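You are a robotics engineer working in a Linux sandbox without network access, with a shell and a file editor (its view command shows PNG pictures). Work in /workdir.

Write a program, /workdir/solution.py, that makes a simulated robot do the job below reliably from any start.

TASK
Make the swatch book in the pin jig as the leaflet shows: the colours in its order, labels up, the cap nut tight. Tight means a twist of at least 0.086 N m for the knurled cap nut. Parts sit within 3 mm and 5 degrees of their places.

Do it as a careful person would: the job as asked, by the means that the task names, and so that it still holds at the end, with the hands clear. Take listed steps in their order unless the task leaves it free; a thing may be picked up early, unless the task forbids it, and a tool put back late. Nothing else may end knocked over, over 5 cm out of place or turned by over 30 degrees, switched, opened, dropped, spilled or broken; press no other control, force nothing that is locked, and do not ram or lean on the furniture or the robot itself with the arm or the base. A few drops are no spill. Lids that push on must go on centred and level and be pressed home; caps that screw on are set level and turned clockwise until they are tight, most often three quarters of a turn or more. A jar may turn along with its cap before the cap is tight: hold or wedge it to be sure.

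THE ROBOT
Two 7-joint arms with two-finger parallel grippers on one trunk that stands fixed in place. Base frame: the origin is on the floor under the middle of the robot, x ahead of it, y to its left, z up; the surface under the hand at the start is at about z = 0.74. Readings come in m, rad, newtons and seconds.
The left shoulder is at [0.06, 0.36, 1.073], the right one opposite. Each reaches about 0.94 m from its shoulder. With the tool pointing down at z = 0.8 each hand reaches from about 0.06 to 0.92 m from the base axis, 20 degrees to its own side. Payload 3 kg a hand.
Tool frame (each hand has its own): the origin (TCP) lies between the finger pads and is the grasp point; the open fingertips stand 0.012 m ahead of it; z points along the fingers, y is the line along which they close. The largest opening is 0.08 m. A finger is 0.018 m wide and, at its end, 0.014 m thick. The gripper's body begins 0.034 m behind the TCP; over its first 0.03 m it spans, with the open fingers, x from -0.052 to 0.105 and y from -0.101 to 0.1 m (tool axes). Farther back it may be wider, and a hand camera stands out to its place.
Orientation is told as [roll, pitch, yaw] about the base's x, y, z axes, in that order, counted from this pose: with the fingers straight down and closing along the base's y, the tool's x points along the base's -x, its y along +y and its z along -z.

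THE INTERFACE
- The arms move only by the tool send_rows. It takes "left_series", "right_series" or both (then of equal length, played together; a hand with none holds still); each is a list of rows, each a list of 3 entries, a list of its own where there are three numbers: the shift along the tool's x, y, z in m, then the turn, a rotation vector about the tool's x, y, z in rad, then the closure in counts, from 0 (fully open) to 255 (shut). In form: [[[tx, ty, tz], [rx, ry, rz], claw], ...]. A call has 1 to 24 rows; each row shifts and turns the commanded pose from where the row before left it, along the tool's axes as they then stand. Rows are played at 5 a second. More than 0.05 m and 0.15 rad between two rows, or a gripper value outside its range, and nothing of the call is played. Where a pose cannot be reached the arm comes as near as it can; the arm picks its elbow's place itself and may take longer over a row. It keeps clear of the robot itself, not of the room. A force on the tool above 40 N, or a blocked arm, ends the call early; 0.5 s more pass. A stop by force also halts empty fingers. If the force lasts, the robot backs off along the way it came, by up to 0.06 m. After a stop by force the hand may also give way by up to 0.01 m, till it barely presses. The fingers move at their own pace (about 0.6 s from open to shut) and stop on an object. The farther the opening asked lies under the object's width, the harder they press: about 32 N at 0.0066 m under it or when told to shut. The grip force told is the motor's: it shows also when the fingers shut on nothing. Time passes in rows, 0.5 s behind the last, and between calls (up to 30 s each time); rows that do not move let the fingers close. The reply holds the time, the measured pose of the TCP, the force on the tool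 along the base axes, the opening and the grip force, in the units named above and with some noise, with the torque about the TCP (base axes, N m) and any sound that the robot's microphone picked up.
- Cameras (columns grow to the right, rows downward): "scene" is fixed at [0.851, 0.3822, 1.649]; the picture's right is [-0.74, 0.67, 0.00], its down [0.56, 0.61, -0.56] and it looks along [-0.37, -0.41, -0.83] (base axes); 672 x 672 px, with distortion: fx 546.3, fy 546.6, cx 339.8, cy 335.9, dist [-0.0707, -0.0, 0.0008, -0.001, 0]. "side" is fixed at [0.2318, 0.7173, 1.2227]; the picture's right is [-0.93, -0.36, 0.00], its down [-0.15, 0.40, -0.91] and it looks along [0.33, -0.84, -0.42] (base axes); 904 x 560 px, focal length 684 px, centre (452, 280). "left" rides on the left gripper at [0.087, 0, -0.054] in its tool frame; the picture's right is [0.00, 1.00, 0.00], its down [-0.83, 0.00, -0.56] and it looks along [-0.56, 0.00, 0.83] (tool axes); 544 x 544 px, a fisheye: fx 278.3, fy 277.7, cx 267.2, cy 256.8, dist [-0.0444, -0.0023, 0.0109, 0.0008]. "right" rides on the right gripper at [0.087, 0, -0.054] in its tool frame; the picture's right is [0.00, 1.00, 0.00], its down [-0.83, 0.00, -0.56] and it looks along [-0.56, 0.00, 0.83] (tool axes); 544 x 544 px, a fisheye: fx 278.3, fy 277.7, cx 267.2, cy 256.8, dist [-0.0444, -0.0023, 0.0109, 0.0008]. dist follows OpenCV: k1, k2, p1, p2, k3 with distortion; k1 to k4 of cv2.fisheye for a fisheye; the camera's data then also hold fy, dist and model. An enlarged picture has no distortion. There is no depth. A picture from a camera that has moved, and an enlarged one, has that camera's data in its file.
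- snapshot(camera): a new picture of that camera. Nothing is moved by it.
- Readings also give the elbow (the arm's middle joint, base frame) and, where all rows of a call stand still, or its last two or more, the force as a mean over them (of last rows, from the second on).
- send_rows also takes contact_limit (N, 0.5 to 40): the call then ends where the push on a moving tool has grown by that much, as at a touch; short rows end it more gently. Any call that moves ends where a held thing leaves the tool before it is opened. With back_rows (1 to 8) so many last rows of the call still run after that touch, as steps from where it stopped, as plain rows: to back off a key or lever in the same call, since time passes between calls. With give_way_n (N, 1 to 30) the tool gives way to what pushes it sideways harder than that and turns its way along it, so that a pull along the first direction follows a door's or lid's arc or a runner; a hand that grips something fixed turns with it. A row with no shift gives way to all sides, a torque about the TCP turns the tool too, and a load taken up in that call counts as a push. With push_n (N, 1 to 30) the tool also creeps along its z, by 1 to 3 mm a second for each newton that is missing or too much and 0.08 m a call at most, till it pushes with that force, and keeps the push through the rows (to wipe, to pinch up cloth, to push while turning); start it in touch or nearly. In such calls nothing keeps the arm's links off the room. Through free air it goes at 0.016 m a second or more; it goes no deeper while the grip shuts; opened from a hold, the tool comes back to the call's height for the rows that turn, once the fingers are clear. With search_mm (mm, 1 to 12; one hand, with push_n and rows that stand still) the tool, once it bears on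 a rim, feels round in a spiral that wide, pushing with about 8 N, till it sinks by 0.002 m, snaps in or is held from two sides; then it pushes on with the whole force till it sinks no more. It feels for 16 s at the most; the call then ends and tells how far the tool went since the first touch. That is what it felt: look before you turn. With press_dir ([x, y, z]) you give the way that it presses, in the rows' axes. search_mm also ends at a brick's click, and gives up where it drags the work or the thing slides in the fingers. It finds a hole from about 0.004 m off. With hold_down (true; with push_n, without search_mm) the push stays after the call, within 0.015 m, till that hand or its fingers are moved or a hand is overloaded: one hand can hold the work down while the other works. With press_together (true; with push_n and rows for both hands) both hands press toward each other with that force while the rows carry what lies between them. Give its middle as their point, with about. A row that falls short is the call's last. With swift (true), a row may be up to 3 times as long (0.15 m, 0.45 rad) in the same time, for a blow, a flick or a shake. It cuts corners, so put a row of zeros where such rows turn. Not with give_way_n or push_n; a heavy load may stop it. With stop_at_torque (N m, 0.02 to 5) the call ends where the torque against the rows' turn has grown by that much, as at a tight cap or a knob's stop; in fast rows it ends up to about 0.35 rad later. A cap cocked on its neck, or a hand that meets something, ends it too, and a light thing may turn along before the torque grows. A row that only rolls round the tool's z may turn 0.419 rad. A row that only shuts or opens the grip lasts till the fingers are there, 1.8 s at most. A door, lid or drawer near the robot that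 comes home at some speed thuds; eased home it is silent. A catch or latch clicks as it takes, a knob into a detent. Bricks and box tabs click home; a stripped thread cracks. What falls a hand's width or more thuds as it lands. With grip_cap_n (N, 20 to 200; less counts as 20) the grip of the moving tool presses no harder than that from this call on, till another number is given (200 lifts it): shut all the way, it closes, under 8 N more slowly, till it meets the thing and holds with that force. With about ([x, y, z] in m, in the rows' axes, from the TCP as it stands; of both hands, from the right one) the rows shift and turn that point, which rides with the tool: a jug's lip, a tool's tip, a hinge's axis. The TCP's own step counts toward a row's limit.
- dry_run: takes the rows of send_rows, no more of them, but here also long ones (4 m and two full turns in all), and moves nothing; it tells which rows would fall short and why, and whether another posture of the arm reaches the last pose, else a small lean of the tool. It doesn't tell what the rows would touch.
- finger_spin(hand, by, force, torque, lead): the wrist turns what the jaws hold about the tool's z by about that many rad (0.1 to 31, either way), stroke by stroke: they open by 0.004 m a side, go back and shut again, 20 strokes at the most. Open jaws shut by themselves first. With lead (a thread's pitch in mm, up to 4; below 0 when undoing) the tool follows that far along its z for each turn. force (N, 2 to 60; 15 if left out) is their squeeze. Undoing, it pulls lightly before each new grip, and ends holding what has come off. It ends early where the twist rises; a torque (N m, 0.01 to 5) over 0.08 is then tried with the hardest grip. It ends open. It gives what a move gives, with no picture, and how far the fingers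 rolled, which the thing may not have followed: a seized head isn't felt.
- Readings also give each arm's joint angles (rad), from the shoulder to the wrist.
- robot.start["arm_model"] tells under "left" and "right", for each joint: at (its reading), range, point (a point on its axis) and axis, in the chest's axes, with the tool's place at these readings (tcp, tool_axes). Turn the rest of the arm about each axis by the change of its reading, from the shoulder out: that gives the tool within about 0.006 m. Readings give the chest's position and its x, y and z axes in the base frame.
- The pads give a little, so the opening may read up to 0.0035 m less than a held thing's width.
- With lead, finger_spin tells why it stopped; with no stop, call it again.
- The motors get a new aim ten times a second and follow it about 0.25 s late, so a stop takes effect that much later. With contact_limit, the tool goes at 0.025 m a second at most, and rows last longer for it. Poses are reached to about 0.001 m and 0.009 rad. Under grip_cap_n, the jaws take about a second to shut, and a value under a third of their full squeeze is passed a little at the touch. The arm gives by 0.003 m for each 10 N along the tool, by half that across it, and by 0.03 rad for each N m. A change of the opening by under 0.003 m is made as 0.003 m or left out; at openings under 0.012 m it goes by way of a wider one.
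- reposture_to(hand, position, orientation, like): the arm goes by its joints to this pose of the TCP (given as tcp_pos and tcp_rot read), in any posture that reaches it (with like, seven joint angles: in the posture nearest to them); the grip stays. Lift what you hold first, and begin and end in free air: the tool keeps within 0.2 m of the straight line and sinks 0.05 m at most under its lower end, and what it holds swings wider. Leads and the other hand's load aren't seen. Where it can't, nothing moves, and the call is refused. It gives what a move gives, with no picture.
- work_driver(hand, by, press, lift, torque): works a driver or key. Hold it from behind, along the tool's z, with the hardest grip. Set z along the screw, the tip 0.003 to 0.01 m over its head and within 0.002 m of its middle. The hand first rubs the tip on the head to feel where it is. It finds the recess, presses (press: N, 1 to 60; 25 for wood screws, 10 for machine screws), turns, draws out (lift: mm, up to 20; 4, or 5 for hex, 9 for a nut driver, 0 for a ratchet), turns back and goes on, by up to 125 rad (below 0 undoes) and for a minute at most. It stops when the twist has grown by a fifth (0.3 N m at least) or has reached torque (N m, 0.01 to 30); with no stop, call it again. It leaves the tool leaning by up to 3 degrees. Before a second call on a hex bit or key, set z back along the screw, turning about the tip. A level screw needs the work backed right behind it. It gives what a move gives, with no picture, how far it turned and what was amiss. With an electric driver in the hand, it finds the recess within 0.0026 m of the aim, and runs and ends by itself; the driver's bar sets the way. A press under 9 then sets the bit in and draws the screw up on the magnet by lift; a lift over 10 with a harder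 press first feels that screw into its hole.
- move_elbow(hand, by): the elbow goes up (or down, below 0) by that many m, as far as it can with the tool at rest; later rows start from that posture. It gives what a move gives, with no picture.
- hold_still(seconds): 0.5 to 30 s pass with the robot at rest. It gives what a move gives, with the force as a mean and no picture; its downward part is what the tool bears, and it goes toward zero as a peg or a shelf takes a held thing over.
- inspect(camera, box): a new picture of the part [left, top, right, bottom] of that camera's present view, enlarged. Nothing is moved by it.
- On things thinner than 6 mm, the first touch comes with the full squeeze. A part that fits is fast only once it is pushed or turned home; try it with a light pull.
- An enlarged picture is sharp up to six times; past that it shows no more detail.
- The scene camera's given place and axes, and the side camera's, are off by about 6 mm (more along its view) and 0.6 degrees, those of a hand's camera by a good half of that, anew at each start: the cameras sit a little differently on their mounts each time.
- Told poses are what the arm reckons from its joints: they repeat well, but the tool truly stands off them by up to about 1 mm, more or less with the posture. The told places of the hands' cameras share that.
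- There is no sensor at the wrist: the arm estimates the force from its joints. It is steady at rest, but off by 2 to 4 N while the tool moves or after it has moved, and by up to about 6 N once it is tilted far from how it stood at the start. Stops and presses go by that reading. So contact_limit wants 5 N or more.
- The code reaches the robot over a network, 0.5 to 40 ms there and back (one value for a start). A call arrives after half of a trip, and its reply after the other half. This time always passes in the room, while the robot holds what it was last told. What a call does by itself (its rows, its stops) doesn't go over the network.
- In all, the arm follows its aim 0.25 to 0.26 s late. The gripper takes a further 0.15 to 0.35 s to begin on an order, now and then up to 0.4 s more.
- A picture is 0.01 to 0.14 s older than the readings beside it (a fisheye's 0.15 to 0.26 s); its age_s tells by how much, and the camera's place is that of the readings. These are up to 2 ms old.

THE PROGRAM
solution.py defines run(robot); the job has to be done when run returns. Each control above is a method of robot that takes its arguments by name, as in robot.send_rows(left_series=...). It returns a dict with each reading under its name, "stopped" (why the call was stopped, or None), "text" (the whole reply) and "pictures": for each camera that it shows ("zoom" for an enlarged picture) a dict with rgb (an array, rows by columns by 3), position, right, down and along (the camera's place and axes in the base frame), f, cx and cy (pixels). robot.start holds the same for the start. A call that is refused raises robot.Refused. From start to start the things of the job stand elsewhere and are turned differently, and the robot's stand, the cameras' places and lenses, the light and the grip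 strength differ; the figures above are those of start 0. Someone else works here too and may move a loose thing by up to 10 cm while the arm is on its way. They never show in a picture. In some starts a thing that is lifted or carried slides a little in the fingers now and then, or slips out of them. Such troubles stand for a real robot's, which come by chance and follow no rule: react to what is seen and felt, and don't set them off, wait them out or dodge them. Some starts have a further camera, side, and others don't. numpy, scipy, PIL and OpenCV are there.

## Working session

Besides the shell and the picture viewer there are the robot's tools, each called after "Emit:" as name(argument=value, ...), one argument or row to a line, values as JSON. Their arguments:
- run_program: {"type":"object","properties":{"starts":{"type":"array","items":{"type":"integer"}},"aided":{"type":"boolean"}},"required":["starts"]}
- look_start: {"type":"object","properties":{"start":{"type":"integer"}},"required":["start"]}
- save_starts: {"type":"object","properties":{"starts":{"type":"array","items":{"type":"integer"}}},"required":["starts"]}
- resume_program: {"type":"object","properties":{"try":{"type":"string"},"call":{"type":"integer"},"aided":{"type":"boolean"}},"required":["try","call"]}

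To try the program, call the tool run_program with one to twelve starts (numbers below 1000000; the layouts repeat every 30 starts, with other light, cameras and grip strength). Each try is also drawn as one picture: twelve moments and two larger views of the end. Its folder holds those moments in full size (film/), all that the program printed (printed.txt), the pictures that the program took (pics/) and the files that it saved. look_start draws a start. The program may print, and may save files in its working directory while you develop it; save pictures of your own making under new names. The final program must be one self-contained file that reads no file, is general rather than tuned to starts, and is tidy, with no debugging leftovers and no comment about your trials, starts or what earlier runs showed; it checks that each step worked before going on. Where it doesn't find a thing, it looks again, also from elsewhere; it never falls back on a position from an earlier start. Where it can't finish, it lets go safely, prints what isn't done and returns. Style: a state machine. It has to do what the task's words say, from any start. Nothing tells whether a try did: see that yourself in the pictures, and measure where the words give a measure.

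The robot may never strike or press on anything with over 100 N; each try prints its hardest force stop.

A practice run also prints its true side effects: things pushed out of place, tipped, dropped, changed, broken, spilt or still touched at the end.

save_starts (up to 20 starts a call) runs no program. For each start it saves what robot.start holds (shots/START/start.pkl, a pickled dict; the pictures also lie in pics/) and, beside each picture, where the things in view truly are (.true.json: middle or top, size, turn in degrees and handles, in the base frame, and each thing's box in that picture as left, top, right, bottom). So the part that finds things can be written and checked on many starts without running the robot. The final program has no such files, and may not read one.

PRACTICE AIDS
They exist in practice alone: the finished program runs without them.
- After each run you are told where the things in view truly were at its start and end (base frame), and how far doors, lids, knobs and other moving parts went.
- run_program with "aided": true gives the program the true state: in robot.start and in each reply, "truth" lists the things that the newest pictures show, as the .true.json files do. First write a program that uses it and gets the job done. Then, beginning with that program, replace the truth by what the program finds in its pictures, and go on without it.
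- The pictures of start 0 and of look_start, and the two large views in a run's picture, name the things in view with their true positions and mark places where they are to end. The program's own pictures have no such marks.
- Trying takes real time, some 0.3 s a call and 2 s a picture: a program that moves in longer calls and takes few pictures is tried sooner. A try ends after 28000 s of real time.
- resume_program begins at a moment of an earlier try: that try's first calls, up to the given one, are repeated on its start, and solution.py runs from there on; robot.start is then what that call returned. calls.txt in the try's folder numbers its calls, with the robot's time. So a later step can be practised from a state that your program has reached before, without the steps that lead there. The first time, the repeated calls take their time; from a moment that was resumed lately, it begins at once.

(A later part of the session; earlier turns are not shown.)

```bash
cd /workdir && wc -l src/*.py && cat src/a_head.py src/b_view.py
```

```text
  136 src/a_head.py
  229 src/b_view.py
  225 src/c_find.py
  128 src/d_arms.py
  217 src/e_room.py
  452 src/f_job.py
 1387 total
"""Binds a swatch book: back cover into the pin jig, boards onto its post, cap nut tight.

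Lengths are in m, angles in rad, poses are 4 x 4 matrices in the base frame.  A board's frame
lies in the middle of its upper face with x toward its hole (or post); the jig's frame lies in
the middle of its plate's upper face with x toward the post's end.
"""
import itertools
from contextlib import suppress
from dataclasses import dataclass
from functools import lru_cache, partial

import cv2
import numpy as np
from scipy.optimize import linear_sum_assignment, linprog
from scipy.spatial.transform import Rotation

HANDS = ("left", "right")
SIDE = {"left": 1, "right": -1}
BENCH_Z, BENCH_FRONT = 0.74, -0.22
RACK_HEIGHT, RACK_PITCH, RAIL_X, RAIL_WIDTH = 0.014, 0.082, 0.04, 0.011
BOARD_LENGTH, BOARD_WIDTH, BOARD_THICKNESS = 0.125, 0.052, 0.0024
RACK_TOP = BENCH_Z + RACK_HEIGHT + BOARD_THICKNESS
HOLE_X, POST_HEIGHT, POST_RADIUS = 0.0485, 0.037, 0.003
PLATE_LENGTH, PLATE_WIDTH, PLATE_THICKNESS = 0.163, 0.095, 0.008
BED_HEIGHT = 0.010
PIN_X, PIN_Y, END_PIN_X, TALL_PIN_HEIGHT, SHORT_PIN_HEIGHT = 0.0465, 0.0307, 0.067, 0.049, 0.015
NUT_RADIUS, NUT_HEIGHT = 0.009, 0.011
LEAFLET_HEIGHT, LEAFLET_WIDTH, LEAFLET_SLOPE = 0.297, 0.42, np.radians(60)

THREAD_PITCH, SNUG_TORQUE, TIGHT_TORQUES = 0.001, 0.07, (0.15, 0.13, 0.11)
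FINGERTIP, JAW_MARGIN = 0.012, 0.014
GRIP_X, NUT_GRIP_HEIGHT, LOOK_HEIGHT = 0.019, 0.0137, 0.07
LEANS = (0.0, -0.07, -0.14, -0.22)
NUT_LEANS = (0.0, -0.1, -0.2, -0.3, -0.38, 0.15, 0.3, 0.45)
LOOKOUTS = np.array([(-0.05, -0.27), (-0.05, 0.25), (-0.05, 0.0), (0.06, -0.22), (0.06, 0.18),
                     (-0.13, -0.15), (-0.13, 0.15)])
MOST_SETBACKS, MOST_LOOKS = 3, 8

# Colours as (log brightness against the bench, log red/green, log green/blue).
WOOD = np.array([0.0, 0.18, 0.27])
PLATE_BLUE = np.array([0.0, -0.16, -0.12])
PAPER = np.array([0.50, 0.01, 0.03])
BRASS = np.array([-0.25, 0.24, 0.85])
BLACK = np.array([-0.45, 0.0, -0.01])
SWATCHES = {
    "grey": np.array([0.22, -0.01, -0.01]),
    "brown": np.array([-0.36, 0.30, 0.25]),
    "pink": np.array([0.32, 0.43, -0.16]),
    "purple": np.array([0.0, 0.39, -0.62]),
    "blue": np.array([0.0, -0.33, -0.51]),
    "teal": np.array([0.04, -0.87, -0.01]),
    "green": np.array([-0.26, -0.64, 0.72]),
    "yellow": np.array([0.30, 0.13, 1.18]),
    "orange": np.array([0.17, 0.55, 0.65]),
    "red": np.array([-0.21, 1.0, 0.03]),
    "white": np.array([0.73, 0.01, 0.05]),
}
BACK, TITLE, NUT = "back cover", "title cover", "cap nut"
COLOURS = {**SWATCHES, BACK: BLACK, TITLE: BLACK}


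# ---------------------------------------------------------------- geometry

def pose_at(position=(0.0, 0.0, 0.0), yaw=0.0, pitch=0.0, roll=0.0):
    pose = np.eye(4)
    pose[:3, :3] = Rotation.from_euler("xyz", [roll, pitch, yaw]).as_matrix()
    pose[:3, 3] = position
    return pose


def nudge(step):
    """The pose made of a shift and a rotation vector."""
    pose = np.eye(4)
    pose[:3, :3] = cv2.Rodrigues(np.array(step[3:], float))[0]
    pose[:3, 3] = step[:3]
    return pose


def shifted(pose, shift):
    moved = pose.copy()
    moved[:3, 3] += shift
    return moved


def raised(pose, height):
    return shifted(pose, (0.0, 0.0, height))


def at_height(pose, z):
    return raised(pose, z - pose[2, 3])


def inverse(pose):
    return np.linalg.inv(pose)


def transform(pose, points):
    return np.asarray(points, float) @ pose[:3, :3].T + pose[:3, 3]


def yaw_of(pose):
    return float(np.arctan2(pose[1, 0] - pose[0, 1], pose[0, 0] + pose[1, 1]))


def tilt_of(pose):
    return float(np.arccos(np.clip(pose[2, 2], -1.0, 1.0)))


def levelled(pose):
    return pose_at(pose[:3, 3], yaw_of(pose))


def turn_between(first, second):
    return Rotation.from_matrix(first[:3, :3].T @ second[:3, :3]).as_rotvec()


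def distance(first, second):
    return float(np.linalg.norm(first[:3, 3] - second[:3, 3]))


def grid(xs, ys, z=0.0):
    x, y = np.meshgrid(xs, ys, indexing="ij")
    return np.stack([x, y, np.full_like(x, z)], axis=-1)


def minimise(residuals, start, spreads, scale, rounds=4):
    """Robust Gauss-Newton fit; `spreads` tell how far each unknown is expected to stray from 0."""
    x = np.array(start, float)
    prior = np.diag(1.0 / np.square(spreads))
    for _ in range(rounds):
        misses = residuals(x)
        slopes = np.stack([(residuals(x + 1e-5 * e) - misses) / 1e-5 for e in np.eye(len(x))], 1)
        weighted = slopes.T / (1.0 + (misses / scale) ** 2) / scale ** 2
        x -= np.linalg.solve(weighted @ slopes + prior, weighted @ misses + prior @ x)
    return x


# ---------------------------------------------------------------- pictures

def log_colour(rgb):
    logs = np.log(rgb + 12.0)
    red, green, blue = logs[..., 0], logs[..., 1], logs[..., 2]
    return np.stack([logs.mean(-1), red - green, green - blue], axis=-1)


def colour_gap(seen, colour, shade=0.45):
    """How unlike two colours are (1 is a usual spread); hue counts most, brightness least."""
    strength = np.hypot(colour[1], colour[2])
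    along = colour[1:] / strength if strength > 1e-6 else np.array([1.0, 0.0])
    gap = seen - colour
    fading = (gap[..., 1] * along[0] + gap[..., 2] * along[1]) / (0.05 + 0.2 * strength)
    hue = (gap[..., 2] * along[0] - gap[..., 1] * along[1]) / (0.045 + 0.06 * strength ** 2)
    return np.sqrt(fading ** 2 + hue ** 2 + (gap[..., 0] / shade) ** 2)


def likeness(seen, colour, shade=0.45):
    """From 0 to 1: near this colour, and nearer to it than to the bench's wood."""
    gap = colour_gap(seen, colour, shade)
    lead = colour_gap(seen, WOOD, 1.0) - colour_gap(seen, colour, 1.0)
    return np.clip(0.5 + lead, 0.0, 1.0) / (1.0 + (gap / 1.7) ** 4)


def look_up(image, pixels):
    flat = np.asarray(pixels, np.float32).reshape(-1, 2)
    rows = np.resize(flat, (-(-len(flat) // 512), 512, 2))
    values = cv2.remap(image, rows, None, cv2.INTER_LINEAR, borderMode=cv2.BORDER_CONSTANT)
    return values.reshape(-1, *image.shape[2:])[:len(flat)].reshape(
        *pixels.shape[:-1], *image.shape[2:])


def camera_pose(picture):
    pose = pose_at(picture["position"])
    axes = np.column_stack([picture["right"], picture["down"], picture["along"]])
    pose[:3, :3] = Rotation.from_matrix(axes).as_matrix()
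    return pose


class View:
    """A picture from a hand's camera, with its colours balanced on the bench's wood."""

    def __init__(self, picture, hand_pose, opening, mount, balance=None):
        self.picture = picture
        self.hand_pose = hand_pose
        self.pose = hand_pose @ mount
        self.rgb = cv2.GaussianBlur(np.asarray(picture["rgb"], np.float32), (0, 0), 0.7)
        self.open = self._open_part(opening)
        self.colour = log_colour(self.rgb)
        self.balance = self._bench_balance() if balance is None else balance
        self.colour -= self.balance.astype(np.float32)

    def project(self, points, pose=None):
        pose = self.pose if pose is None else pose
        local = (np.asarray(points, float) - pose[:3, 3]) @ pose[:3, :3]
        radius = np.hypot(local[..., 0], local[..., 1]) + 1e-12
        angle = np.minimum(np.arctan2(radius, local[..., 2]), 1.5)
        lens = self.picture
        bent = angle * np.polyval([*lens["dist"][::-1], 1.0], angle ** 2) / radius
        return np.stack([lens["f"] * local[..., 0] * bent + lens["cx"],
                         lens["fy"] * local[..., 1] * bent + lens["cy"]], axis=-1)

    def sample(self, points):
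        """The colours at these points, and which of the points are in view."""
        pixels = self.project(points)
        return look_up(self.colour, pixels), look_up(self.open, pixels) > 0.99

    def median(self, points):
        colours, seen = self.sample(points)
        return np.median(colours[seen], axis=0) if seen.mean() > 0.3 else None

    def _open_part(self, opening):
        """The pixels that show neither the lens's rim nor the hand itself."""
        mask = np.zeros(self.rgb.shape[:2], np.uint8)
        lens = self.picture
        cv2.circle(mask, (round(lens["cx"]), round(lens["cy"])), round(1.02 * lens["f"]), 1, -1)
        rim = self.project(transform(self.hand_pose, grid([0.0], np.linspace(-0.2, 0.2, 41), 0.035)[0]))
        cv2.fillPoly(mask, [np.int32([*rim, (rim[-1, 0], 9999), (rim[0, 0], 9999)])], 0)
        for side in (-1, 1):
            finger = [(x, side * (opening / 2 + out), z) for x in (-0.01, 0.01)
                      for out, z in ((0, -0.013), (0.016, -0.013), (0, 0.012), (0.03, 0.04), (0.01, 0.04))]
            hull = cv2.convexHull(np.int32(self.project(transform(self.hand_pose, finger))))
            cv2.fillConvexPoly(mask, hull, 0)
        mask = cv2.erode(mask, np.ones((9, 9)), borderType=cv2.BORDER_CONSTANT, borderValue=0)
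        return mask.astype(np.float32)

    def _bench_balance(self):
        x, y = self.pose[:2, 3]
        colours, seen = self.sample(grid(x + np.arange(0.0, 0.35, 0.004),
                                         y + np.arange(-0.25, 0.25, 0.004), BENCH_Z))
        colours, wood = colours[seen], WOOD
        for width in (0.2, 0.15, 0.1, 0.1):
            wood = np.median(colours[np.hypot(*(colours - wood)[:, 1:].T) < width], axis=0)
        return wood - WOOD


class Outline:
    """Points and outward normals round the upper face of a flat thing, and points within it."""

    def __init__(self, length, width, thickness, corner, pitch, inset):
        self.length, self.width, self.thickness = length, width, thickness
        points, normals = [], []
        for normal in np.array([(1.0, 0, 0), (-1.0, 0, 0), (0, 1.0, 0), (0, -1.0, 0)]):
            out, span = (length, width) if normal[0] else (width, length)
            reach = span / 2 - corner
            for along in np.linspace(-reach, reach, round(2 * reach / pitch) + 1):
                points.append(normal * out / 2 + np.cross((0, 0, 1), normal) * along)
                normals.append(normal)
        self.points, self.normals = np.array(points), np.array(normals)
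        self.within = self.points - inset * self.normals

    def silhouette(self, view, pose):
        """The outline's points as the camera sees them, their pixels and their normals there."""
        camera = transform(inverse(pose), view.pose[:3, 3])
        side_seen = np.sum((camera - self.points) * self.normals, axis=1) > 0
        points = self.points - np.outer(side_seen, (0, 0, self.thickness))
        pixels = view.project(transform(pose, points))
        tangents = view.project(transform(pose, points + 1e-4 * np.cross((0, 0, 1), self.normals))) - pixels
        tangents /= np.linalg.norm(tangents, axis=1, keepdims=True) + 1e-12
        return points, pixels, np.stack([-tangents[:, 1], tangents[:, 0]], axis=1)


BOARD = Outline(BOARD_LENGTH, BOARD_WIDTH, BOARD_THICKNESS, 0.005, 0.0025, 0.003)
PLATE = Outline(PLATE_LENGTH, PLATE_WIDTH, PLATE_THICKNESS, 0.003, 0.003, 0.005)
LEAFLET = Outline(LEAFLET_HEIGHT, LEAFLET_WIDTH, 0.0, 0.01, 0.01, 0.006)


@dataclass
class Edges:
    """Where a picture shows the points of an outline."""
    view: View
    points: np.ndarray
    pixels: np.ndarray
    normals: np.ndarray
    sides: np.ndarray
    in_view: int

    def misses(self, pose, camera=None):
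        placed = self.view.project(transform(pose, self.points), camera)
        return np.sum((placed - self.pixels) * self.normals, axis=1)


@dataclass
class Fit:
    """A fitted pose, the share of its outline that the picture bears out, and its colour."""
    pose: np.ndarray
    support: float
    colour: np.ndarray


def trace_edges(view, outline, pose, colour, reach):
    """Searches across the outline, `reach` pixels each way, for where the colour ends."""
    points, pixels, normals = outline.silhouette(view, pose)
    steps = np.arange(-reach - 4.0, reach + 5.0)
    lines = pixels[:, None] + steps[None, :, None] * normals[:, None]
    tangents = np.stack([normals[:, 1], -normals[:, 0]], axis=1)[:, None]
    rgb = np.mean([look_up(view.rgb, lines + k * tangents) for k in (-2, -1, 0, 1, 2)], axis=0)
    seen = log_colour(rgb) - view.balance
    member = likeness(seen, colour)
    inner = (member[:, 1:-7] + member[:, 2:-6]) / 2
    outer = (member[:, 6:-2] + member[:, 7:-1]) / 2
    slope = np.linalg.norm(np.gradient(rgb, axis=1), axis=2)
    change = np.linalg.norm((seen[:, 5:-3] - seen[:, 3:-5]) * (0.6, 1.0, 1.0), axis=2)
    score = (inner - 0.85 * outer) * np.sqrt(change)
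    best = np.argmax(score * (1.0 - 0.3 * (steps[4:-4] / reach) ** 2), axis=1)
    rows = np.arange(len(best))
    peak = best + 3 + np.argmax([slope[rows, best + 3 + k] for k in range(3)], axis=0)
    before, top, after = (slope[rows, peak + k] for k in (-1, 0, 1))
    fraction = np.clip((after - before) / np.maximum(2 * (2 * top - before - after), 1e-6), -0.7, 0.7)
    found = pixels + (steps[peak] + fraction)[:, None] * normals
    in_view = look_up(view.open, pixels) > 0.99
    good = in_view & (score[rows, best] > 0.04) & (change[rows, best] > 0.05)
    # Where a side face shows, it is uncertain which of its two edges was found.
    side_face = np.linalg.norm(pixels - view.project(transform(pose, outline.points)), axis=1)
    normals = normals / (1.0 + side_face[:, None])
    return Edges(view, points[good], found[good], normals[good], outline.normals[good], int(in_view.sum()))


def fit_outline(view, outline, guess, colour, spreads, reaches=(12, 8, 4, 3), pivot=None):
    """Moves the guess until the outline lies on the picture's edges.

    A thing that turns about a known pivot need not show its ends as well as its sides.
    """
    frame = guess if pivot is None else pivot
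    step, pose, offset = np.zeros(6), guess, inverse(frame) @ guess
    for reach in reaches:
        colours, seen = view.sample(transform(pose, outline.within))
        alike = seen & (colour_gap(colours, colour) < 2.5)
        if alike.sum() >= 10:
            colour = np.median(colours[alike], axis=0)
        edges = trace_edges(view, outline, pose, colour, reach)
        if len(edges.points) < 12:
            return Fit(pose, 0.0, colour)
        step = minimise(lambda x: edges.misses(frame @ nudge(x) @ offset), step, spreads, reach / 5)
        pose = frame @ nudge(step) @ offset
    close = np.abs(edges.misses(pose)) < 1.0
    pinned = pivot is not None or np.abs(edges.sides[close, :2]).sum(axis=0).min() >= 6
    support = close.sum() / max(edges.in_view, 0.6 * len(outline.points))
    return Fit(pose, float(support * pinned), colour)


def match_rectangles(view, outline, member, z, centre, extent, count, cell=0.002):
    """The level poses at which a rectangle best covers what `member` picks out of the colours."""
    size = 2 * round(extent / cell) + 1
    offsets = (np.arange(size) - size // 2) * cell
    colours, seen = view.sample(grid(centre[0] + offsets, centre[1] + offsets, z))
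    picked = np.where(seen, member(colours), 0.0).astype(np.float32)
    inner = np.array([round(side / cell) // 2 * 2 - 1 for side in (outline.width, outline.length)])
    outer = inner + 10
    best, best_yaw = np.full((size, size), -1.0), np.zeros((size, size))
    for degrees in range(-90, 90, 4):
        turn = cv2.getRotationMatrix2D((size // 2, size // 2), -degrees, 1.0)
        upright = cv2.warpAffine(picked, turn, (size, size))
        inside = cv2.blur(upright, tuple(inner.tolist()))
        whole = cv2.blur(upright, tuple(outer.tolist()))
        ring = (whole * outer.prod() - inside * inner.prod()) / (outer.prod() - inner.prod())
        score = cv2.warpAffine(inside - ring, turn, (size, size),
                               flags=cv2.INTER_LINEAR | cv2.WARP_INVERSE_MAP)
        best_yaw[score > best] = np.radians(degrees)
        best = np.maximum(best, score)
    poses = []
    while len(poses) < count and best.max() > 0.2:
        i, j = np.unravel_index(np.argmax(best), best.shape)
        poses.append(pose_at((centre[0] + offsets[i], centre[1] + offsets[j], z), best_yaw[i, j]))
        cv2.circle(best, (int(j), int(i)), round(0.7 * outline.width / cell), -1.0, -1)
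    return poses
```

```bash
cd /workdir && cat src/e_room.py
```

```text
# ---------------------------------------------------------------- the room

class Boxes:
    """Boxes, each given as a pose and its two ends along each of that pose's axes."""

    def __init__(self, boxes):
        self.poses = np.array([box[0] for box in boxes])
        self.low, self.high = np.sort([box[1:] for box in boxes]).transpose(2, 0, 1)
        self.corners = np.array([transform(pose, list(itertools.product(*ends))) for pose, *ends in boxes])

    def _beyond(self, clouds):
        """For each box, cloud of points and axis: how far the whole cloud lies beyond a face."""
        local = (clouds - self.poses[:, None, None, :3, 3]) @ self.poses[:, None, :3, :3]
        return np.maximum(self.low[:, None] - local.max(axis=2), local.min(axis=2) - self.high[:, None])

    def gap(self, others, pose):
        """The least gap to the other boxes, which are given in the frame of this pose."""
        there = self._beyond(transform(pose, others.corners)).max(axis=2)
        back = others._beyond(transform(inverse(pose), self.corners)).max(axis=2)
        return float(np.maximum(there, back.T).min())

    def nearest(self, points):
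        return float(self._beyond(points[:, None]).max(axis=2).min())

    def height(self, points):
        """The highest top of a level box at each of these places."""
        inside = self._beyond(points[:, None])[..., :2].max(axis=2) < 0.0
        return np.where(inside, self.corners[..., 2].max(axis=1, keepdims=True), BENCH_Z).max(axis=0)


@lru_cache(maxsize=None)
def hand_boxes(closed, opening):
    """The hand's body, camera and wrist, and the room that its fingers close through."""
    spans = [((-0.035, 0.052), (-0.101, 0.101), (0.034, 0.1)),
             ((-0.11, 0.0), (-0.035, 0.035), (0.048, 0.1)),
             ((-0.065, 0.065), (-0.065, 0.065), (0.1, 0.3))]
    spans += [((-0.009, 0.009), (side * closed / 2, side * (opening / 2 + thickness)), heights)
              for side in (-1, 1) for thickness, heights in ((0.014, (-FINGERTIP, 0.005)), (0.028, (0.005, 0.034)))]
    return Boxes([(np.eye(4), *span) for span in spans])


def block(pose, length, width, x=0.0, y=0.0, top=0.0):
    """A box that reaches from this top down into the bench."""
    return pose, (x - length / 2, x + length / 2), (y - width / 2, y + width / 2), (-0.2, top)


def jig_boxes(jig, layers):
    """The jig's pins, and as much of the book as there is."""
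    boxes = [block(jig, BOARD_LENGTH, BOARD_WIDTH, top=BED_HEIGHT + layers * BOARD_THICKNESS)]
    for side in (-1, 1):
        boxes += [block(jig, 0.008, 0.008, -PIN_X, side * PIN_Y, TALL_PIN_HEIGHT),
                  block(jig, 0.008, 0.008, PIN_X, side * PIN_Y, SHORT_PIN_HEIGHT),
                  block(jig, 0.008, 0.008, side * END_PIN_X, 0.0, SHORT_PIN_HEIGHT)]
    if layers:
        boxes.append(block(jig, 0.006, 0.006, HOLE_X, 0.0, BED_HEIGHT + BOARD_THICKNESS + POST_HEIGHT))
    return boxes


class Room:
    """What is round a part: tall things, things that must not be touched, and ledges that fingertips may rest on."""

    UNDERSIDE = grid(np.linspace(-0.061, 0.061, 26), np.linspace(-0.025, 0.025, 11), -BOARD_THICKNESS).reshape(-1, 3)

    def __init__(self, tall, things, ledges):
        ledges = [block(pose_at((0.0, 0.0, BENCH_Z)), 4.0, 4.0), *ledges]
        self.ground = Boxes([*things, *ledges])
        self.obstacles = Boxes([*tall, *things, *((raised(pose, -0.005), *ends) for pose, *ends in ledges)])

    def clearance(self, pose, closed, opening):
        """The least gap round a hand; only its fingers may go lower than the racks."""
        hand = hand_boxes(closed, opening)
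        return min(transform(pose, hand.corners[:3])[..., 2].min() - RACK_TOP, self.obstacles.gap(hand, pose))

    def resting(self, pose):
        """How a board comes to lie that is let down at this place."""
        level = at_height(levelled(pose), 0.0)
        heights = self.ground.height(transform(level, self.UNDERSIDE))
        places = np.c_[self.UNDERSIDE[:, :2], np.ones(len(heights))]
        along, across, z = linprog((0.0, 0.0, 1.0), -places, -heights, bounds=(None, None)).x
        return level @ pose_at((0.0, 0.0, z + BOARD_THICKNESS), 0.0, -np.arctan(along), np.arctan(across))

    def stops(self, pose):
        """Whether a board in this pose has run into something."""
        points = transform(pose, self.UNDERSIDE)
        return np.max(self.ground.height(points) - points[:, 2]) > 0.002


# ---------------------------------------------------------------- planning

@dataclass
class Plan:
    """A hand, its pose in the part's frame, its opening, how awkward that is, and the way to drag, if any."""
    hand: str
    pose: np.ndarray
    opening: float
    cost: float
    drag: np.ndarray = None


class Planner:
    """Finds ways to take hold of one part."""

    def __init__(self, arms, jig, room, part, seat):
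        self.arms, self.jig, self.room, self.part, self.seat = arms, jig, room, part, seat

    def can_reach(self, hand, pose):
        across = SIDE[hand] * (self.jig[1, 3] - pose[1, 3])
        return (across < 0.1 and self.arms.reach_to_spare(hand, pose) > 0.005
                and abs(self.arms.wrist_turn(hand, pose)) < 2.72)

    def leaning_to_reach(self, hand, pose):
        poses = [pose @ pose_at(pitch=lean) for lean in LEANS]
        return next((pose for pose in poses if self.arms.reach_to_spare(hand, pose) > 0.012), poses[-1])

    def inward(self, pose):
        """The nearest pose over the free middle of the bench."""
        reach = pose[:2, 3] - self.jig[:2, 3]
        return shifted(pose, (*(np.clip(reach, (-0.3, -0.25), (0.05, 0.25)) - reach), 0.0))

    def holding(self, hand, held, place):
        """The hand's pose that has the part at this place; the round nut may face any way."""
        if self.part != NUT:
            return place @ inverse(held)
        poses = [place @ pose_at(yaw=yaw_of(held) + turn) @ inverse(held) for turn in (0.0, np.pi / 2)]
        return next((pose for pose in poses if self.can_reach(hand, pose)), poses[0])

    def tightness(self, hand, pose, closed, opening):
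        """The cost of going out and down to this pose, infinite where the room or the reach does not do."""
        room = self.room.clearance(pose, closed, opening)
        least = -0.003 if self.part in (BACK, NUT) else 0.0015
        above = raised(pose, LOOK_HEIGHT)
        if room < least or not (self.can_reach(hand, pose) and self.can_reach(hand, above)):
            return np.inf
        for stop in (above, (above + self.inward(above)) / 2):
            room = min(room, self.room.clearance(stop, closed, opening))
        spare = self.arms.reach_to_spare(hand, pose)
        return np.inf if room < least else 500.0 * max(0.0, 0.005 - room) + 100.0 * max(0.0, 0.014 - spare)

    def fits_jig(self, hand, held):
        """Whether the part can be put in as it is held, with the fingers clear of the pins."""
        pose = self.holding(hand, held, self.seat)
        along = transform(inverse(self.jig) @ pose, (0.0, 0.0, -FINGERTIP / 2))[0]
        return self.can_reach(hand, pose) and (self.part in (BACK, NUT) or abs(along) < 0.026 and tilt_of(pose) < 0.4)

    def grip(self, pose, may_regrip):
        """The least awkward grip on the part where it lies, or None."""
        width, best = grip_width(self.part), None
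        side = np.clip((pose[1, 3] - self.jig[1, 3] - 0.03) / 0.1, -1.0, 1.0)
        plans = [Plan(hand, way, width + JAW_MARGIN, cost + 0.3 * (1.0 - side * SIDE[hand]))
                 for hand in HANDS for way, cost in grips_on(self.part)]
        for plan in sorted(plans, key=lambda plan: plan.cost):
            bound = best.cost if best else np.inf
            if plan.cost >= bound:
                break
            plan.cost += self.tightness(plan.hand, pose @ plan.pose, width, plan.opening)
            if plan.cost < bound and not self.fits_jig(plan.hand, inverse(plan.pose)):
                plan.cost += 1.0 if may_regrip else np.inf
            if plan.cost < bound:
                best = plan
        return best

    def drag(self, pose, may_regrip):
        """The shortest drag that brings a board to where it is easy to grip, or None."""
        best = None
        for step in sorted(circle(0.008, count=8) @ levelled(pose)[:3, :3].T,
                           key=lambda step: step[1] * (pose[1, 3] - self.jig[1, 3])):
            if tilt_of(pose) > 0.4 and step @ pose[:3, 2] < 0.002:
                continue
            place, costs = self.room.resting(pose), [6.0, 6.0]
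            for count in range(1, 15):
                place = shifted(place, step)
                off_bench = step[0] < -0.004 and place[0, 3] < self.jig[0, 3] + BENCH_FRONT + BOARD_LENGTH / 2
                if off_bench or self.room.stops(place) or best and 0.25 * count > best.cost:
                    break
                place = self.room.resting(place)
                grip = self.grip(place, may_regrip)
                costs.append(min(grip.cost, 5.0) if grip else 6.0)
                plan = self.press(pose, place) if max(costs[-2:]) < 6.0 else None
                if plan:
                    plan.cost += 0.25 * count + np.mean(costs[-3:])
                    best = min(best or plan, plan, key=lambda plan: plan.cost)
        return best

    def press(self, start, end):
        """How the fingertips can stand on a board all the way from one pose to another, or None."""
        opening = 0.05 if max(tilt_of(start), tilt_of(end)) < 0.03 else 0.016
        plans = []
        for hand, turn, lean, y in itertools.product(HANDS, (-np.pi / 2, np.pi / 2), (0.0, -0.2, 0.3, 0.5),
                                                     (0.0, -0.008, 0.008)):
            poses = [pose_at(transform(pose, (0.0, y, 0.0)), yaw_of(start) + turn, lean)
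                     @ pose_at((0.0, 0.0, FINGERTIP + 0.003 + 0.01 * abs(lean))) for pose in (start, end)]
            cost = 3.0 * abs(lean) + 20.0 * abs(y) + 0.1 * abs(self.arms.wrist_turn(hand, poses[0]))
            cost += max(self.tightness(hand, pose, opening, opening) for pose in poses)
            plans.append(Plan(hand, inverse(start) @ poses[0], opening, cost, (end - start)[:3, 3] * (1, 1, 0)))
        return min((plan for plan in plans if plan.cost < np.inf), key=lambda plan: plan.cost, default=None)


def grip_width(part):
    return {BACK: 2 * POST_RADIUS, NUT: 2 * NUT_RADIUS}.get(part, BOARD_WIDTH)


@lru_cache(maxsize=None)
def grips_on(part):
    """Hand poses and their costs: round the nut, on the back cover's post, or across a board's long edges."""
    if part == NUT:
        return [(pose_at((0.0, 0.0, 0.005 + 0.008 * abs(lean)), turn, lean) @ pose_at((0.0, 0.0, 0.0085)),
                 0.1 * abs(turn) + 3.0 * abs(lean))
                for turn in np.radians(np.arange(-180, 180, 15)) for lean in NUT_LEANS]
    if part == BACK:
        return [(pose_at((HOLE_X, 0.0, 0.03), turn, lean) @ pose_at((-0.002, 0.0, 0.0)),
                 0.5 * abs(turn) + 3.0 * abs(lean))
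                for turn in np.radians(np.arange(-90, 91, 15)) for lean in LEANS]
    return [(pose_at((x, 0.0, z), pitch=lean), 15.0 * abs(GRIP_X - x) + 100.0 * (z - 0.005) + 3.0 * abs(lean))
            for x in (GRIP_X, 0.0, -GRIP_X, 0.035, -0.035, 0.052, -0.052)
            for z in (0.005, 0.007) for lean in (*LEANS, 0.1, 0.2)]
```

```bash
cd /workdir && cat src/f_job.py
```

```text
# ---------------------------------------------------------------- the job

class Job:
    """The state machine: each state is a method that returns the next state."""

    def __init__(self, robot):
        self.robot = robot
        self.arms = Arms(robot)
        self.todo = [BACK, *SWATCHES, TITLE, NUT]
        self.layers = 0
        self.jigs = {}          # the jig's pose as each hand reckons it
        self.tall = {}          # boxes round the things that stand near the work
        self.sighted = {}       # the latest fit of each loose part
        self.rack_places = {}
        self.felt = []          # boxes where the fingertips met something unseen
        self.hand = "right"
        self.parked = set()
        self.plan = None
        self.held = None        # the part's pose in the hand
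        self.nut_edges = None
        self.origin = None      # where the part may be put down for a new grip
        self.setbacks = 0
        self.looks = 0

    def run(self):
        state = self.locate_jig
        while state is not None:
            try:
                state = state()
            except (Setback, self.robot.Refused) as trouble:
                print(f"{self.part}: {trouble}")
                self.setbacks += 1
                state = self.recover if self.setbacks <= MOST_SETBACKS else self.finish

    # ------------------------------------------------------------ what is known

    @property
    def part(self):
        return self.todo[0] if self.todo else NUT

    @property
    def jig(self):
        return self.jigs[self.hand]

    @property
    def seat(self):
        """Where the part is to end; the nut's frame lies in its lower face."""
        if self.part == NUT:
            return self.jig @ pose_at((HOLE_X, 0.0, BED_HEIGHT + self.layers * BOARD_THICKNESS))
        return raised(self.jig, BED_HEIGHT + (self.layers + 1) * BOARD_THICKNESS)

    @property
    def thread_left(self):
        """How far the post stands out of the book."""
        return POST_HEIGHT - (self.layers - 1) * BOARD_THICKNESS

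    @property
    def has_part(self):
        return self.arms.holds(self.hand, grip_width(self.part))

    @property
    def planner(self):
        boards = [block(levelled(fit.pose), BOARD_LENGTH, BOARD_WIDTH)
                  for name, fit in self.sighted.items() if name != self.part]
        rails = [block(place, RAIL_WIDTH, RACK_PITCH, side * RAIL_X, top=-BOARD_THICKNESS)
                 for place in self.rack_places.values() for side in (-1, 1)]
        room = Room(self.tall.values(), [*boards, *jig_boxes(self.jig, self.layers)],
                    [block(self.jig, PLATE_LENGTH, PLATE_WIDTH), *rails, *self.felt])
        return Planner(self.arms, self.jig, room, self.part, self.seat)

    def is_seated(self, fit, height=0.005):
        ends = np.array([(-HOLE_X, 0.0, 0.0), (HOLE_X, 0.0, 0.0)])
        miss = np.abs(transform(inverse(self.seat) @ fit.pose, ends) - ends).max(axis=0)
        return fit.support > 0.55 and miss[:2].max() < 0.0028 and miss[2] < height

    # ------------------------------------------------------------ moving

    def route(self, hand, goal):
        """Waypoints up, over the free middle of the bench, where the hand turns, and down."""
        start, over_pins = self.arms.aim[hand], self.jig[2, 3] + TALL_PIN_HEIGHT + FINGERTIP
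        if np.linalg.norm(turn_between(start, goal)) < 0.2 and np.linalg.norm((goal - start)[:2, 3]) < 0.03:
            if min(start[2, 3], goal[2, 3]) > over_pins:
                return [goal]
        depth = 0.035 if self.held is None else 0.007 - self.held[2, 3]
        ends = [at_height(pose, max(pose[2, 3], over_pins + depth)) for pose in (start, goal)]
        return [ends[0], *map(self.planner.inward, ends), ends[1], goal]

    def park(self, hand):
        if hand not in self.parked:
            x, y, z = self.jigs[hand][:3, 3]
            goal = pose_at((min(x - 0.08, 0.45), y + SIDE[hand] * 0.31, z + 0.26))
            self.arms.go(hand, *self.route(hand, goal), stride=0.045, rest=0)
            self.parked.add(hand)

    def travel(self, hand, goal, **options):
        """Takes this hand to the goal, once the other is out of the way."""
        self.park("right" if hand == "left" else "left")
        self.parked.discard(hand)
        self.hand = hand
        self.arms.go(hand, *self.route(hand, goal), **options)

    def rise(self, height):
        self.arms.go(self.hand, raised(self.arms.aim[self.hand], height), stride=0.008, rest=0)

    def let_go(self):
        self.arms.set_jaws(self.hand, grip_width(self.part) + JAW_MARGIN)
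        self.held = None
        self.rise(0.02)

    # ------------------------------------------------------------ looking

    def sight(self, view, parts, centre, extent):
        """Notes where the parts lie that show round the centre; tells whether the next one does."""
        if self.part == NUT:
            found = {NUT: Fit(pose, 1.0, BRASS) for pose in self.nut_poses(view, centre, extent)[:1]}
        else:
            found = find_boards(view, parts, centre, extent)
            if self.setbacks and (self.part not in found or found[self.part].support < 0.8):
                fallen = find_boards(view, [self.part], centre, extent, fallen=True)
                found.update({name: fit for name, fit in fallen.items() if fit.support > 0.8})
        for name, fit in found.items():
            if name == self.part or name not in self.sighted or fit.support > 0.8:
                self.sighted[name] = fit
            if name != BACK and fit.support > 0.8 and abs(fit.pose[2, 3] - RACK_TOP) < 0.006:
                self.rack_places.setdefault(name, at_height(levelled(fit.pose), RACK_TOP))
        return self.part in found

    def nut_poses(self, view, centre, extent):
        """Where the nut may lie: on the bench or, once it has been carried, on the book or the jig."""
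        room, poses = self.planner.room, []
        for z in (BENCH_Z,) if self.origin is None else (self.seat[2, 3], self.jig[2, 3], BENCH_Z):
            for place in find_nuts(view, centre, extent, z + NUT_HEIGHT / 2):
                hidden = room.obstacles.nearest(np.linspace(place + (0.0, 0.0, 0.007), view.pose[:3, 3], 80)) < 0.001
                if not hidden and room.ground.height(place[None])[0] > z - 0.001:
                    poses.append(pose_at((*place[:2], z)))
        return poses

    def survey(self, place):
        """Looks down on the bench from high over a place beside the jig."""
        hand = "left" if place[1] > 0 else "right"
        self.travel(hand, self.planner.leaning_to_reach(hand, pose_at(self.jigs[hand][:3, 3] + (*place, 0.22))))
        view = self.arms.view(hand)
        self.sight(view, self.todo[:-1], view.hand_pose[:2, 3], 0.28)
        return view

    def look_at_jig(self, hand):
        self.travel(hand, self.planner.leaning_to_reach(hand, self.jigs[hand] @ pose_at((GRIP_X, 0.0, 0.095))))
        view = self.arms.view(hand)
        fit = fit_outline(view, PLATE, self.jig, PLATE_BLUE, (0.003, 0.003, 0.001, 0.001, 0.001, 0.02), (8, 4, 3))
        if fit.support > 0.6:
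            self.jigs[hand] = at_height(levelled(fit.pose), self.jig[2, 3])
        return view

    def see_held(self):
        """Finds anew how the board lies in the hand; tells how far it has shifted."""
        if not self.has_part:
            raise Setback("it slipped out of the fingers")
        view = self.arms.view(self.hand)
        fit = fit_held_board(view, self.held, self.sighted[self.part].colour)
        if fit is None:
            raise Setback("it does not show between the fingers")
        before, self.held = self.held, inverse(view.hand_pose) @ fit.pose
        return np.linalg.norm(transform(self.held, BOARD.points) - transform(before, BOARD.points), axis=1).max()

    def nut_height(self):
        """How far over the title cover the nut sits on the post; None if it is not on it."""
        view = self.look_at_jig(self.hand)
        camera, home = view.pose[:3, 3], transform(self.seat, (0.0, 0.0, NUT_HEIGHT / 2))
        for place in find_nuts(view, home, 0.04, home[2]):
            at_post = camera + (place - camera) * (home - camera)[0] / (place - camera)[0] - home
            self.robot._note(f"at_post {at_post * 1000}")#DEV
            if abs(at_post[1]) < 0.003 and -0.004 < at_post[2] < self.thread_left + 0.004:
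                return at_post[2]
        return None

    # ------------------------------------------------------------ states: getting to know the bench

    def locate_jig(self):
        for hand, shift in itertools.product(HANDS, ((0, 0, 0), (0.08, 0, 0.03), (-0.12, 0, 0), (0.04, 0, -0.03))):
            self.arms.go(hand, shifted(self.arms.aim[hand], shift))
            fit = find_jig(self.arms.view(hand))
            if fit is not None:
                self.jigs = dict.fromkeys(HANDS, at_height(levelled(fit.pose), BENCH_Z + PLATE_THICKNESS))
                return self.calibrate_cameras
        raise Setback("the jig was not found")

    def calibrate_cameras(self):
        for hand in HANDS:
            side, views = SIDE[hand], []
            for yaw in (0.9 * side, -1.3 * side, 0.0):
                self.travel(hand, self.jigs[hand] @ pose_at((0.0, 0.0, 0.1 + 0.01 * self.setbacks), yaw, -0.1))
                views.append(self.arms.view(hand))
            result = calibrate(views, self.jig)
            if result is None:
                raise Setback(f"the {hand} camera's views of the jig do not agree")
            self.arms.mount[hand], self.jigs[hand] = result
            self.arms.balance[hand] = np.mean([view.balance for view in views], axis=0)
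            self.look_at_jig(hand)
            standing, end = bench_limits(self.survey((-0.05, 0.25 * side)), self.jig, side, self.sighted.values())
            outward = pose_at((*self.jig[:2, 3], BENCH_Z), np.pi / 2 * side)
            self.tall[hand, "things"] = outward, (min(standing - 0.005, 1.0), 2.0), (-1.0, 1.0), (0.0, 1.0)
            self.tall[hand, "beyond"] = outward, (end, 2.0), (-1.0, 1.0), (0.22, 1.0)
        return self.read_leaflet

    def read_leaflet(self):
        for x, y in ((0.05, -0.03), (0.02, 0.05), (0.08, -0.1)):
            self.travel("right", pose_at(self.jig[:3, 3] + (x, y, 0.34), pitch=-0.35))
            view = self.arms.view("right")
            leaflet = find_leaflet(view, self.jig)
            order = read_order(view, leaflet) if leaflet else None
            if order:
                self.tall["leaflet"] = block(leaflet.pose, LEAFLET_HEIGHT + 0.06, LEAFLET_WIDTH + 0.01, top=0.002)
                self.todo = [BACK, *order, TITLE, NUT]
                return self.next_part
        raise Setback("the leaflet could not be read")

    # ------------------------------------------------------------ states: fetching a part

    def next_part(self):
        self.setbacks = self.looks = 0
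        self.origin, self.felt = None, []
        return self.approach if self.part in self.sighted else self.search

    def search(self):
        last = self.sighted.pop(self.part, None)
        near = LOOKOUTS[0] if last is None else last.pose[:2, 3] - self.jig[:2, 3]
        for place in sorted(LOOKOUTS, key=lambda place: np.linalg.norm(place - near)):
            self.survey(place)
            if self.part in self.sighted:
                return self.approach
        raise Setback("it was not found")

    def make_plan(self):
        """Plans a grip on the part, or else a drag to where it can be gripped."""
        planner, fit = self.planner, self.sighted[self.part]
        is_board = self.part not in (BACK, NUT)
        resting = planner.room.resting(fit.pose) if is_board else levelled(fit.pose)
        if distance(resting, fit.pose) < 0.004 and tilt_of(inverse(resting) @ fit.pose) < 0.04:
            fit.pose = resting
        self.plan = planner.grip(fit.pose, self.origin is not None)
        if self.plan is None and is_board:
            self.plan = planner.drag(fit.pose, self.origin is not None)
        self.robot._note(f"plan {_P(inverse(self.jig) @ fit.pose)} " + (f"{self.plan.hand} {_P(self.plan.pose)} {self.plan.cost:.1f} {self.plan.drag}" if self.plan else "NONE"))#DEV

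    def approach(self):
        """Looks at the part from close above, until it lies where the hand expects it."""
        self.looks += 1
        if self.looks > MOST_LOOKS:
            raise Setback("it could not be brought within a grip")
        if self.part != NUT and self.is_seated(self.sighted[self.part], height=POST_HEIGHT):
            if transform(inverse(self.seat) @ self.sighted[self.part].pose, (HOLE_X, 0.0, 0.0))[2] < self.thread_left:
                return self.check_board
        self.make_plan()
        before = self.sighted[self.part].pose
        if self.plan is None:
            hand = "left" if before[1, 3] > self.jig[1, 3] else "right"
            self.travel(hand, self.planner.inward(pose_at((*before[:2, 3], self.jig[2, 3] + 0.1))))
        else:
            self.arms.jaws[self.plan.hand] = self.plan.opening
            self.travel(self.plan.hand, raised(before @ self.plan.pose, LOOK_HEIGHT))
        if not self.sight(self.arms.view(self.hand), [self.part], before[:2, 3], 0.18):
            return self.search
        if distance(before, self.sighted[self.part].pose) > 0.012:
            return self.approach
        self.make_plan()
        if self.plan is None:
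            raise Setback("there is no room to grip it")
        if self.plan.hand != self.hand:
            return self.approach
        return self.pick if self.plan.drag is None else self.drag

    def reach_down(self):
        """Lowers the hand to its planned pose, the last of the way by feel; tells how far short it stopped."""
        hand, arms = self.hand, self.arms
        goal = self.sighted[self.part].pose @ self.plan.pose
        arms.jaws[hand] = self.plan.opening
        near = raised(goal, 0.05 if self.setbacks else 0.022)
        arms.go(hand, *self.route(hand, raised(goal, LOOK_HEIGHT)), near, stride=0.02, rest=1)
        arms.move(hand, goal, stride=0.003, rest=1, contact_limit=7)
        return distance(arms.pose(hand), goal)

    def drag(self):
        """Draws a board along with the fingertips pressed on it."""
        hand, arms, fit = self.hand, self.arms, self.sighted[self.part]
        self.reach_down()
        push = {"push_n": 7, "press_dir": (-arms.aim[hand][2, :3] * arms.TO_TOOL).tolist()}
        arms.move(hand, rest=6, **push)
        arms.move(hand, shifted(arms.aim[hand], self.plan.drag), stride=0.005, **push)
        self.rise(0.03)
        fit.pose = self.planner.room.resting(shifted(fit.pose, self.plan.drag))
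        return self.approach

    def pick(self):
        hand, arms, pose = self.hand, self.arms, self.sighted[self.part].pose
        if self.reach_down() < (0.004 if self.part == NUT else 0.008):
            arms.set_jaws(hand, grip_width(self.part) - 0.006, grip_cap_n=30 if self.part in (BACK, NUT) else 20)
        if not self.has_part:
            under_fingers = at_height(levelled(arms.pose(hand)), pose[2, 3] + 0.008)
            self.felt += [block(under_fingers, 0.01, 0.006, y=side * (self.plan.opening / 2 + 0.007))
                          for side in (-1, 1)]
            raise Setback("the fingers did not get hold of it")
        self.held = inverse(arms.pose(hand)) @ pose
        if self.part == NUT:
            self.held[1, 3] = 0.0
            self.nut_edges = held_nut_edges(arms.view(hand), self.held)
            self.origin = self.seat @ pose_at((-0.03, 0.0, 0.0))
        elif self.origin is None:
            self.origin = pose
        self.rise(0.02)
        return self.carry

    def carry(self):
        if not self.planner.fits_jig(self.hand, self.held):
            return self.put_down
        return self.place_nut if self.part == NUT else self.align

    # ------------------------------------------------------------ states: laying a board in

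    def with_part_at(self, place):
        return self.planner.holding(self.hand, self.held, place)

    def align(self):
        self.travel(self.hand, self.with_part_at(raised(self.jig, TALL_PIN_HEIGHT + 0.0145)), stride=0.03)
        self.see_held()
        return self.lower if self.planner.fits_jig(self.hand, self.held) else self.put_down

    def lower(self):
        hand, arms = self.hand, self.arms
        over = self.with_part_at(raised(self.jig, TALL_PIN_HEIGHT + BOARD_THICKNESS + 0.003))
        arms.go(hand, over, stride=0.005, rest=1)
        arms.settle(hand, over)
        arms.move(hand, raised(arms.aim[hand], -0.009), stride=0.002, contact_limit=8)
        if self.see_held() > 0.004 or arms.pose(hand)[2, 3] > over[2, 3] - 0.006:
            raise Setback("it caught on the post or a pin")
        arms.move(hand, self.with_part_at(raised(self.seat, 0.0015)), stride=0.003, rest=1, contact_limit=8)
        self.let_go()
        return self.check_board

    def check_board(self):
        for presses_left in (2, 1, 0):
            view = self.look_at_jig(self.hand)
            fits = [fit_outline(view, BOARD, self.seat @ pose_at((0.0, 0.0, 0.06 * slope), pitch=-slope),
                                self.sighted[self.part].colour, (0.003, 0.003, 0.003, 0.03, 0.03, 0.03))
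                    for slope in (0.0, 0.1, 0.2)]
            fit = self.sighted[self.part] = max(fits, key=lambda fit: round(fit.support, 1))
            self.robot._note(f"check {_P(inverse(self.seat) @ fit.pose)} {fit.support:.2f}")#DEV
            if self.is_seated(fit):
                break
            if not presses_left or not self.is_seated(fit, height=POST_HEIGHT):
                raise Setback("it does not lie flat in the jig")
            self.press_down(fit.pose)
        self.sighted.pop(self.todo.pop(0))
        self.layers += 1
        return self.next_part

    def press_down(self, pose):
        """Frees a board that has jammed on the post, with a fingertip at each side of it."""
        hand, arms = self.hand, self.arms
        fingertips = self.planner.leaning_to_reach(hand, self.seat @ pose_at((HOLE_X, 0.0, FINGERTIP)))
        arms.jaws[hand] = 0.016
        self.travel(hand, at_height(fingertips, transform(pose, (HOLE_X, 0.0, FINGERTIP + 0.008))[2]))
        arms.move(hand, fingertips, stride=0.002, contact_limit=10)
        self.rise(0.02)

    # ------------------------------------------------------------ states: the cap nut

    def place_nut(self):
        """Sets the nut on the post's tip and lets go, so that it settles level on the thread."""
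        hand, arms = self.hand, self.arms
        on_post = self.with_part_at(raised(self.seat, self.thread_left))
        self.travel(hand, raised(on_post, 0.012))
        if not self.has_part:
            raise Setback("it slipped out of the fingers")
        if np.abs(held_nut_edges(arms.view(hand), self.held) - self.nut_edges).max() > 0.0007 + 0.0002 * self.looks:
            return self.put_down
        arms.go(hand, raised(on_post, 0.003), stride=0.004, rest=1)
        arms.settle(hand, raised(on_post, 0.003))
        arms.move(hand, raised(arms.aim[hand], -0.0075), stride=0.001, contact_limit=7)
        self.let_go()
        return self.screw_down

    def screw_down(self):
        hand, arms = self.hand, self.arms
        height = self.nut_height()
        if height is None:
            raise Setback("it is not on the post")
        self.travel(hand, raised(self.seat, 0.04))
        arms.go(hand, raised(self.seat, np.clip(height - 0.002, 0.0, self.thread_left) + NUT_GRIP_HEIGHT),
                stride=0.005, grip_cap_n=200)
        if not any(arms.spin(hand, 15.0, SNUG_TORQUE, THREAD_PITCH) for _ in range(4)):
            raise Setback("it does not come down on the title cover")
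        return self.tighten

    def tighten(self):
        """Twists the nut until the wrist feels the torque; a weak grip slips, and has to do with less."""
        hand, arms = self.hand, self.arms
        round_nut = raised(self.seat, NUT_GRIP_HEIGHT) @ pose_at(yaw=1.2)
        for torque in TIGHT_TORQUES:
            arms.go(hand, round_nut, stride=0.005)
            arms.settle(hand, round_nut)
            if arms.spin(hand, 2.5, torque, 0.0):
                return self.check_nut
        raise Setback("it does not get tight")

    def check_nut(self):
        self.rise(0.02)
        height = self.nut_height()
        if height is None or height > 0.0048:
            raise Setback("it is not screwed home")
        self.todo.pop(0)
        return self.finish

    def finish(self):
        """Leaves with the hands empty and clear, whether the book is done or not."""
        steps = [self.put_down if self.has_part else self.let_go] if self.held is not None else []
        for step in [*steps, *(partial(self.park, hand) for hand in self.jigs)]:
            with suppress(Setback, self.robot.Refused):
                step()
        print("Not done: " + ", ".join(self.todo) if self.todo else "The swatch book is done.")

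    # ------------------------------------------------------------ states: setbacks

    def recover(self):
        self.looks = 0
        if "leaflet" not in self.tall:
            return self.locate_jig
        if self.held is not None:
            if self.has_part:
                return self.carry if self.setbacks % 2 else self.put_down
            self.sighted[self.part].pose = self.arms.pose(self.hand) @ self.held
        self.let_go()
        return self.screw_down if self.part == NUT and self.nut_height() is not None else self.search

    def put_down(self):
        """Lays the part on a free place, to take it anew."""
        hand, planner, width = self.hand, self.planner, grip_width(self.part)
        places = [self.origin]
        if self.part not in (BACK, NUT):
            places += [place for name, place in self.rack_places.items() if name not in self.todo]
        place = min(places, key=lambda place: distance(place, self.arms.pose(hand)) + planner.tightness(
            hand, raised(self.with_part_at(place), 0.005), width, width + JAW_MARGIN))
        self.travel(hand, raised(self.with_part_at(place), 0.02))
        self.arms.move(hand, self.with_part_at(place), stride=0.002, rest=1, contact_limit=7)
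        self.let_go()
        self.sighted[self.part].pose = place
        return self.approach


def run(robot):
    Job(robot).run()
```

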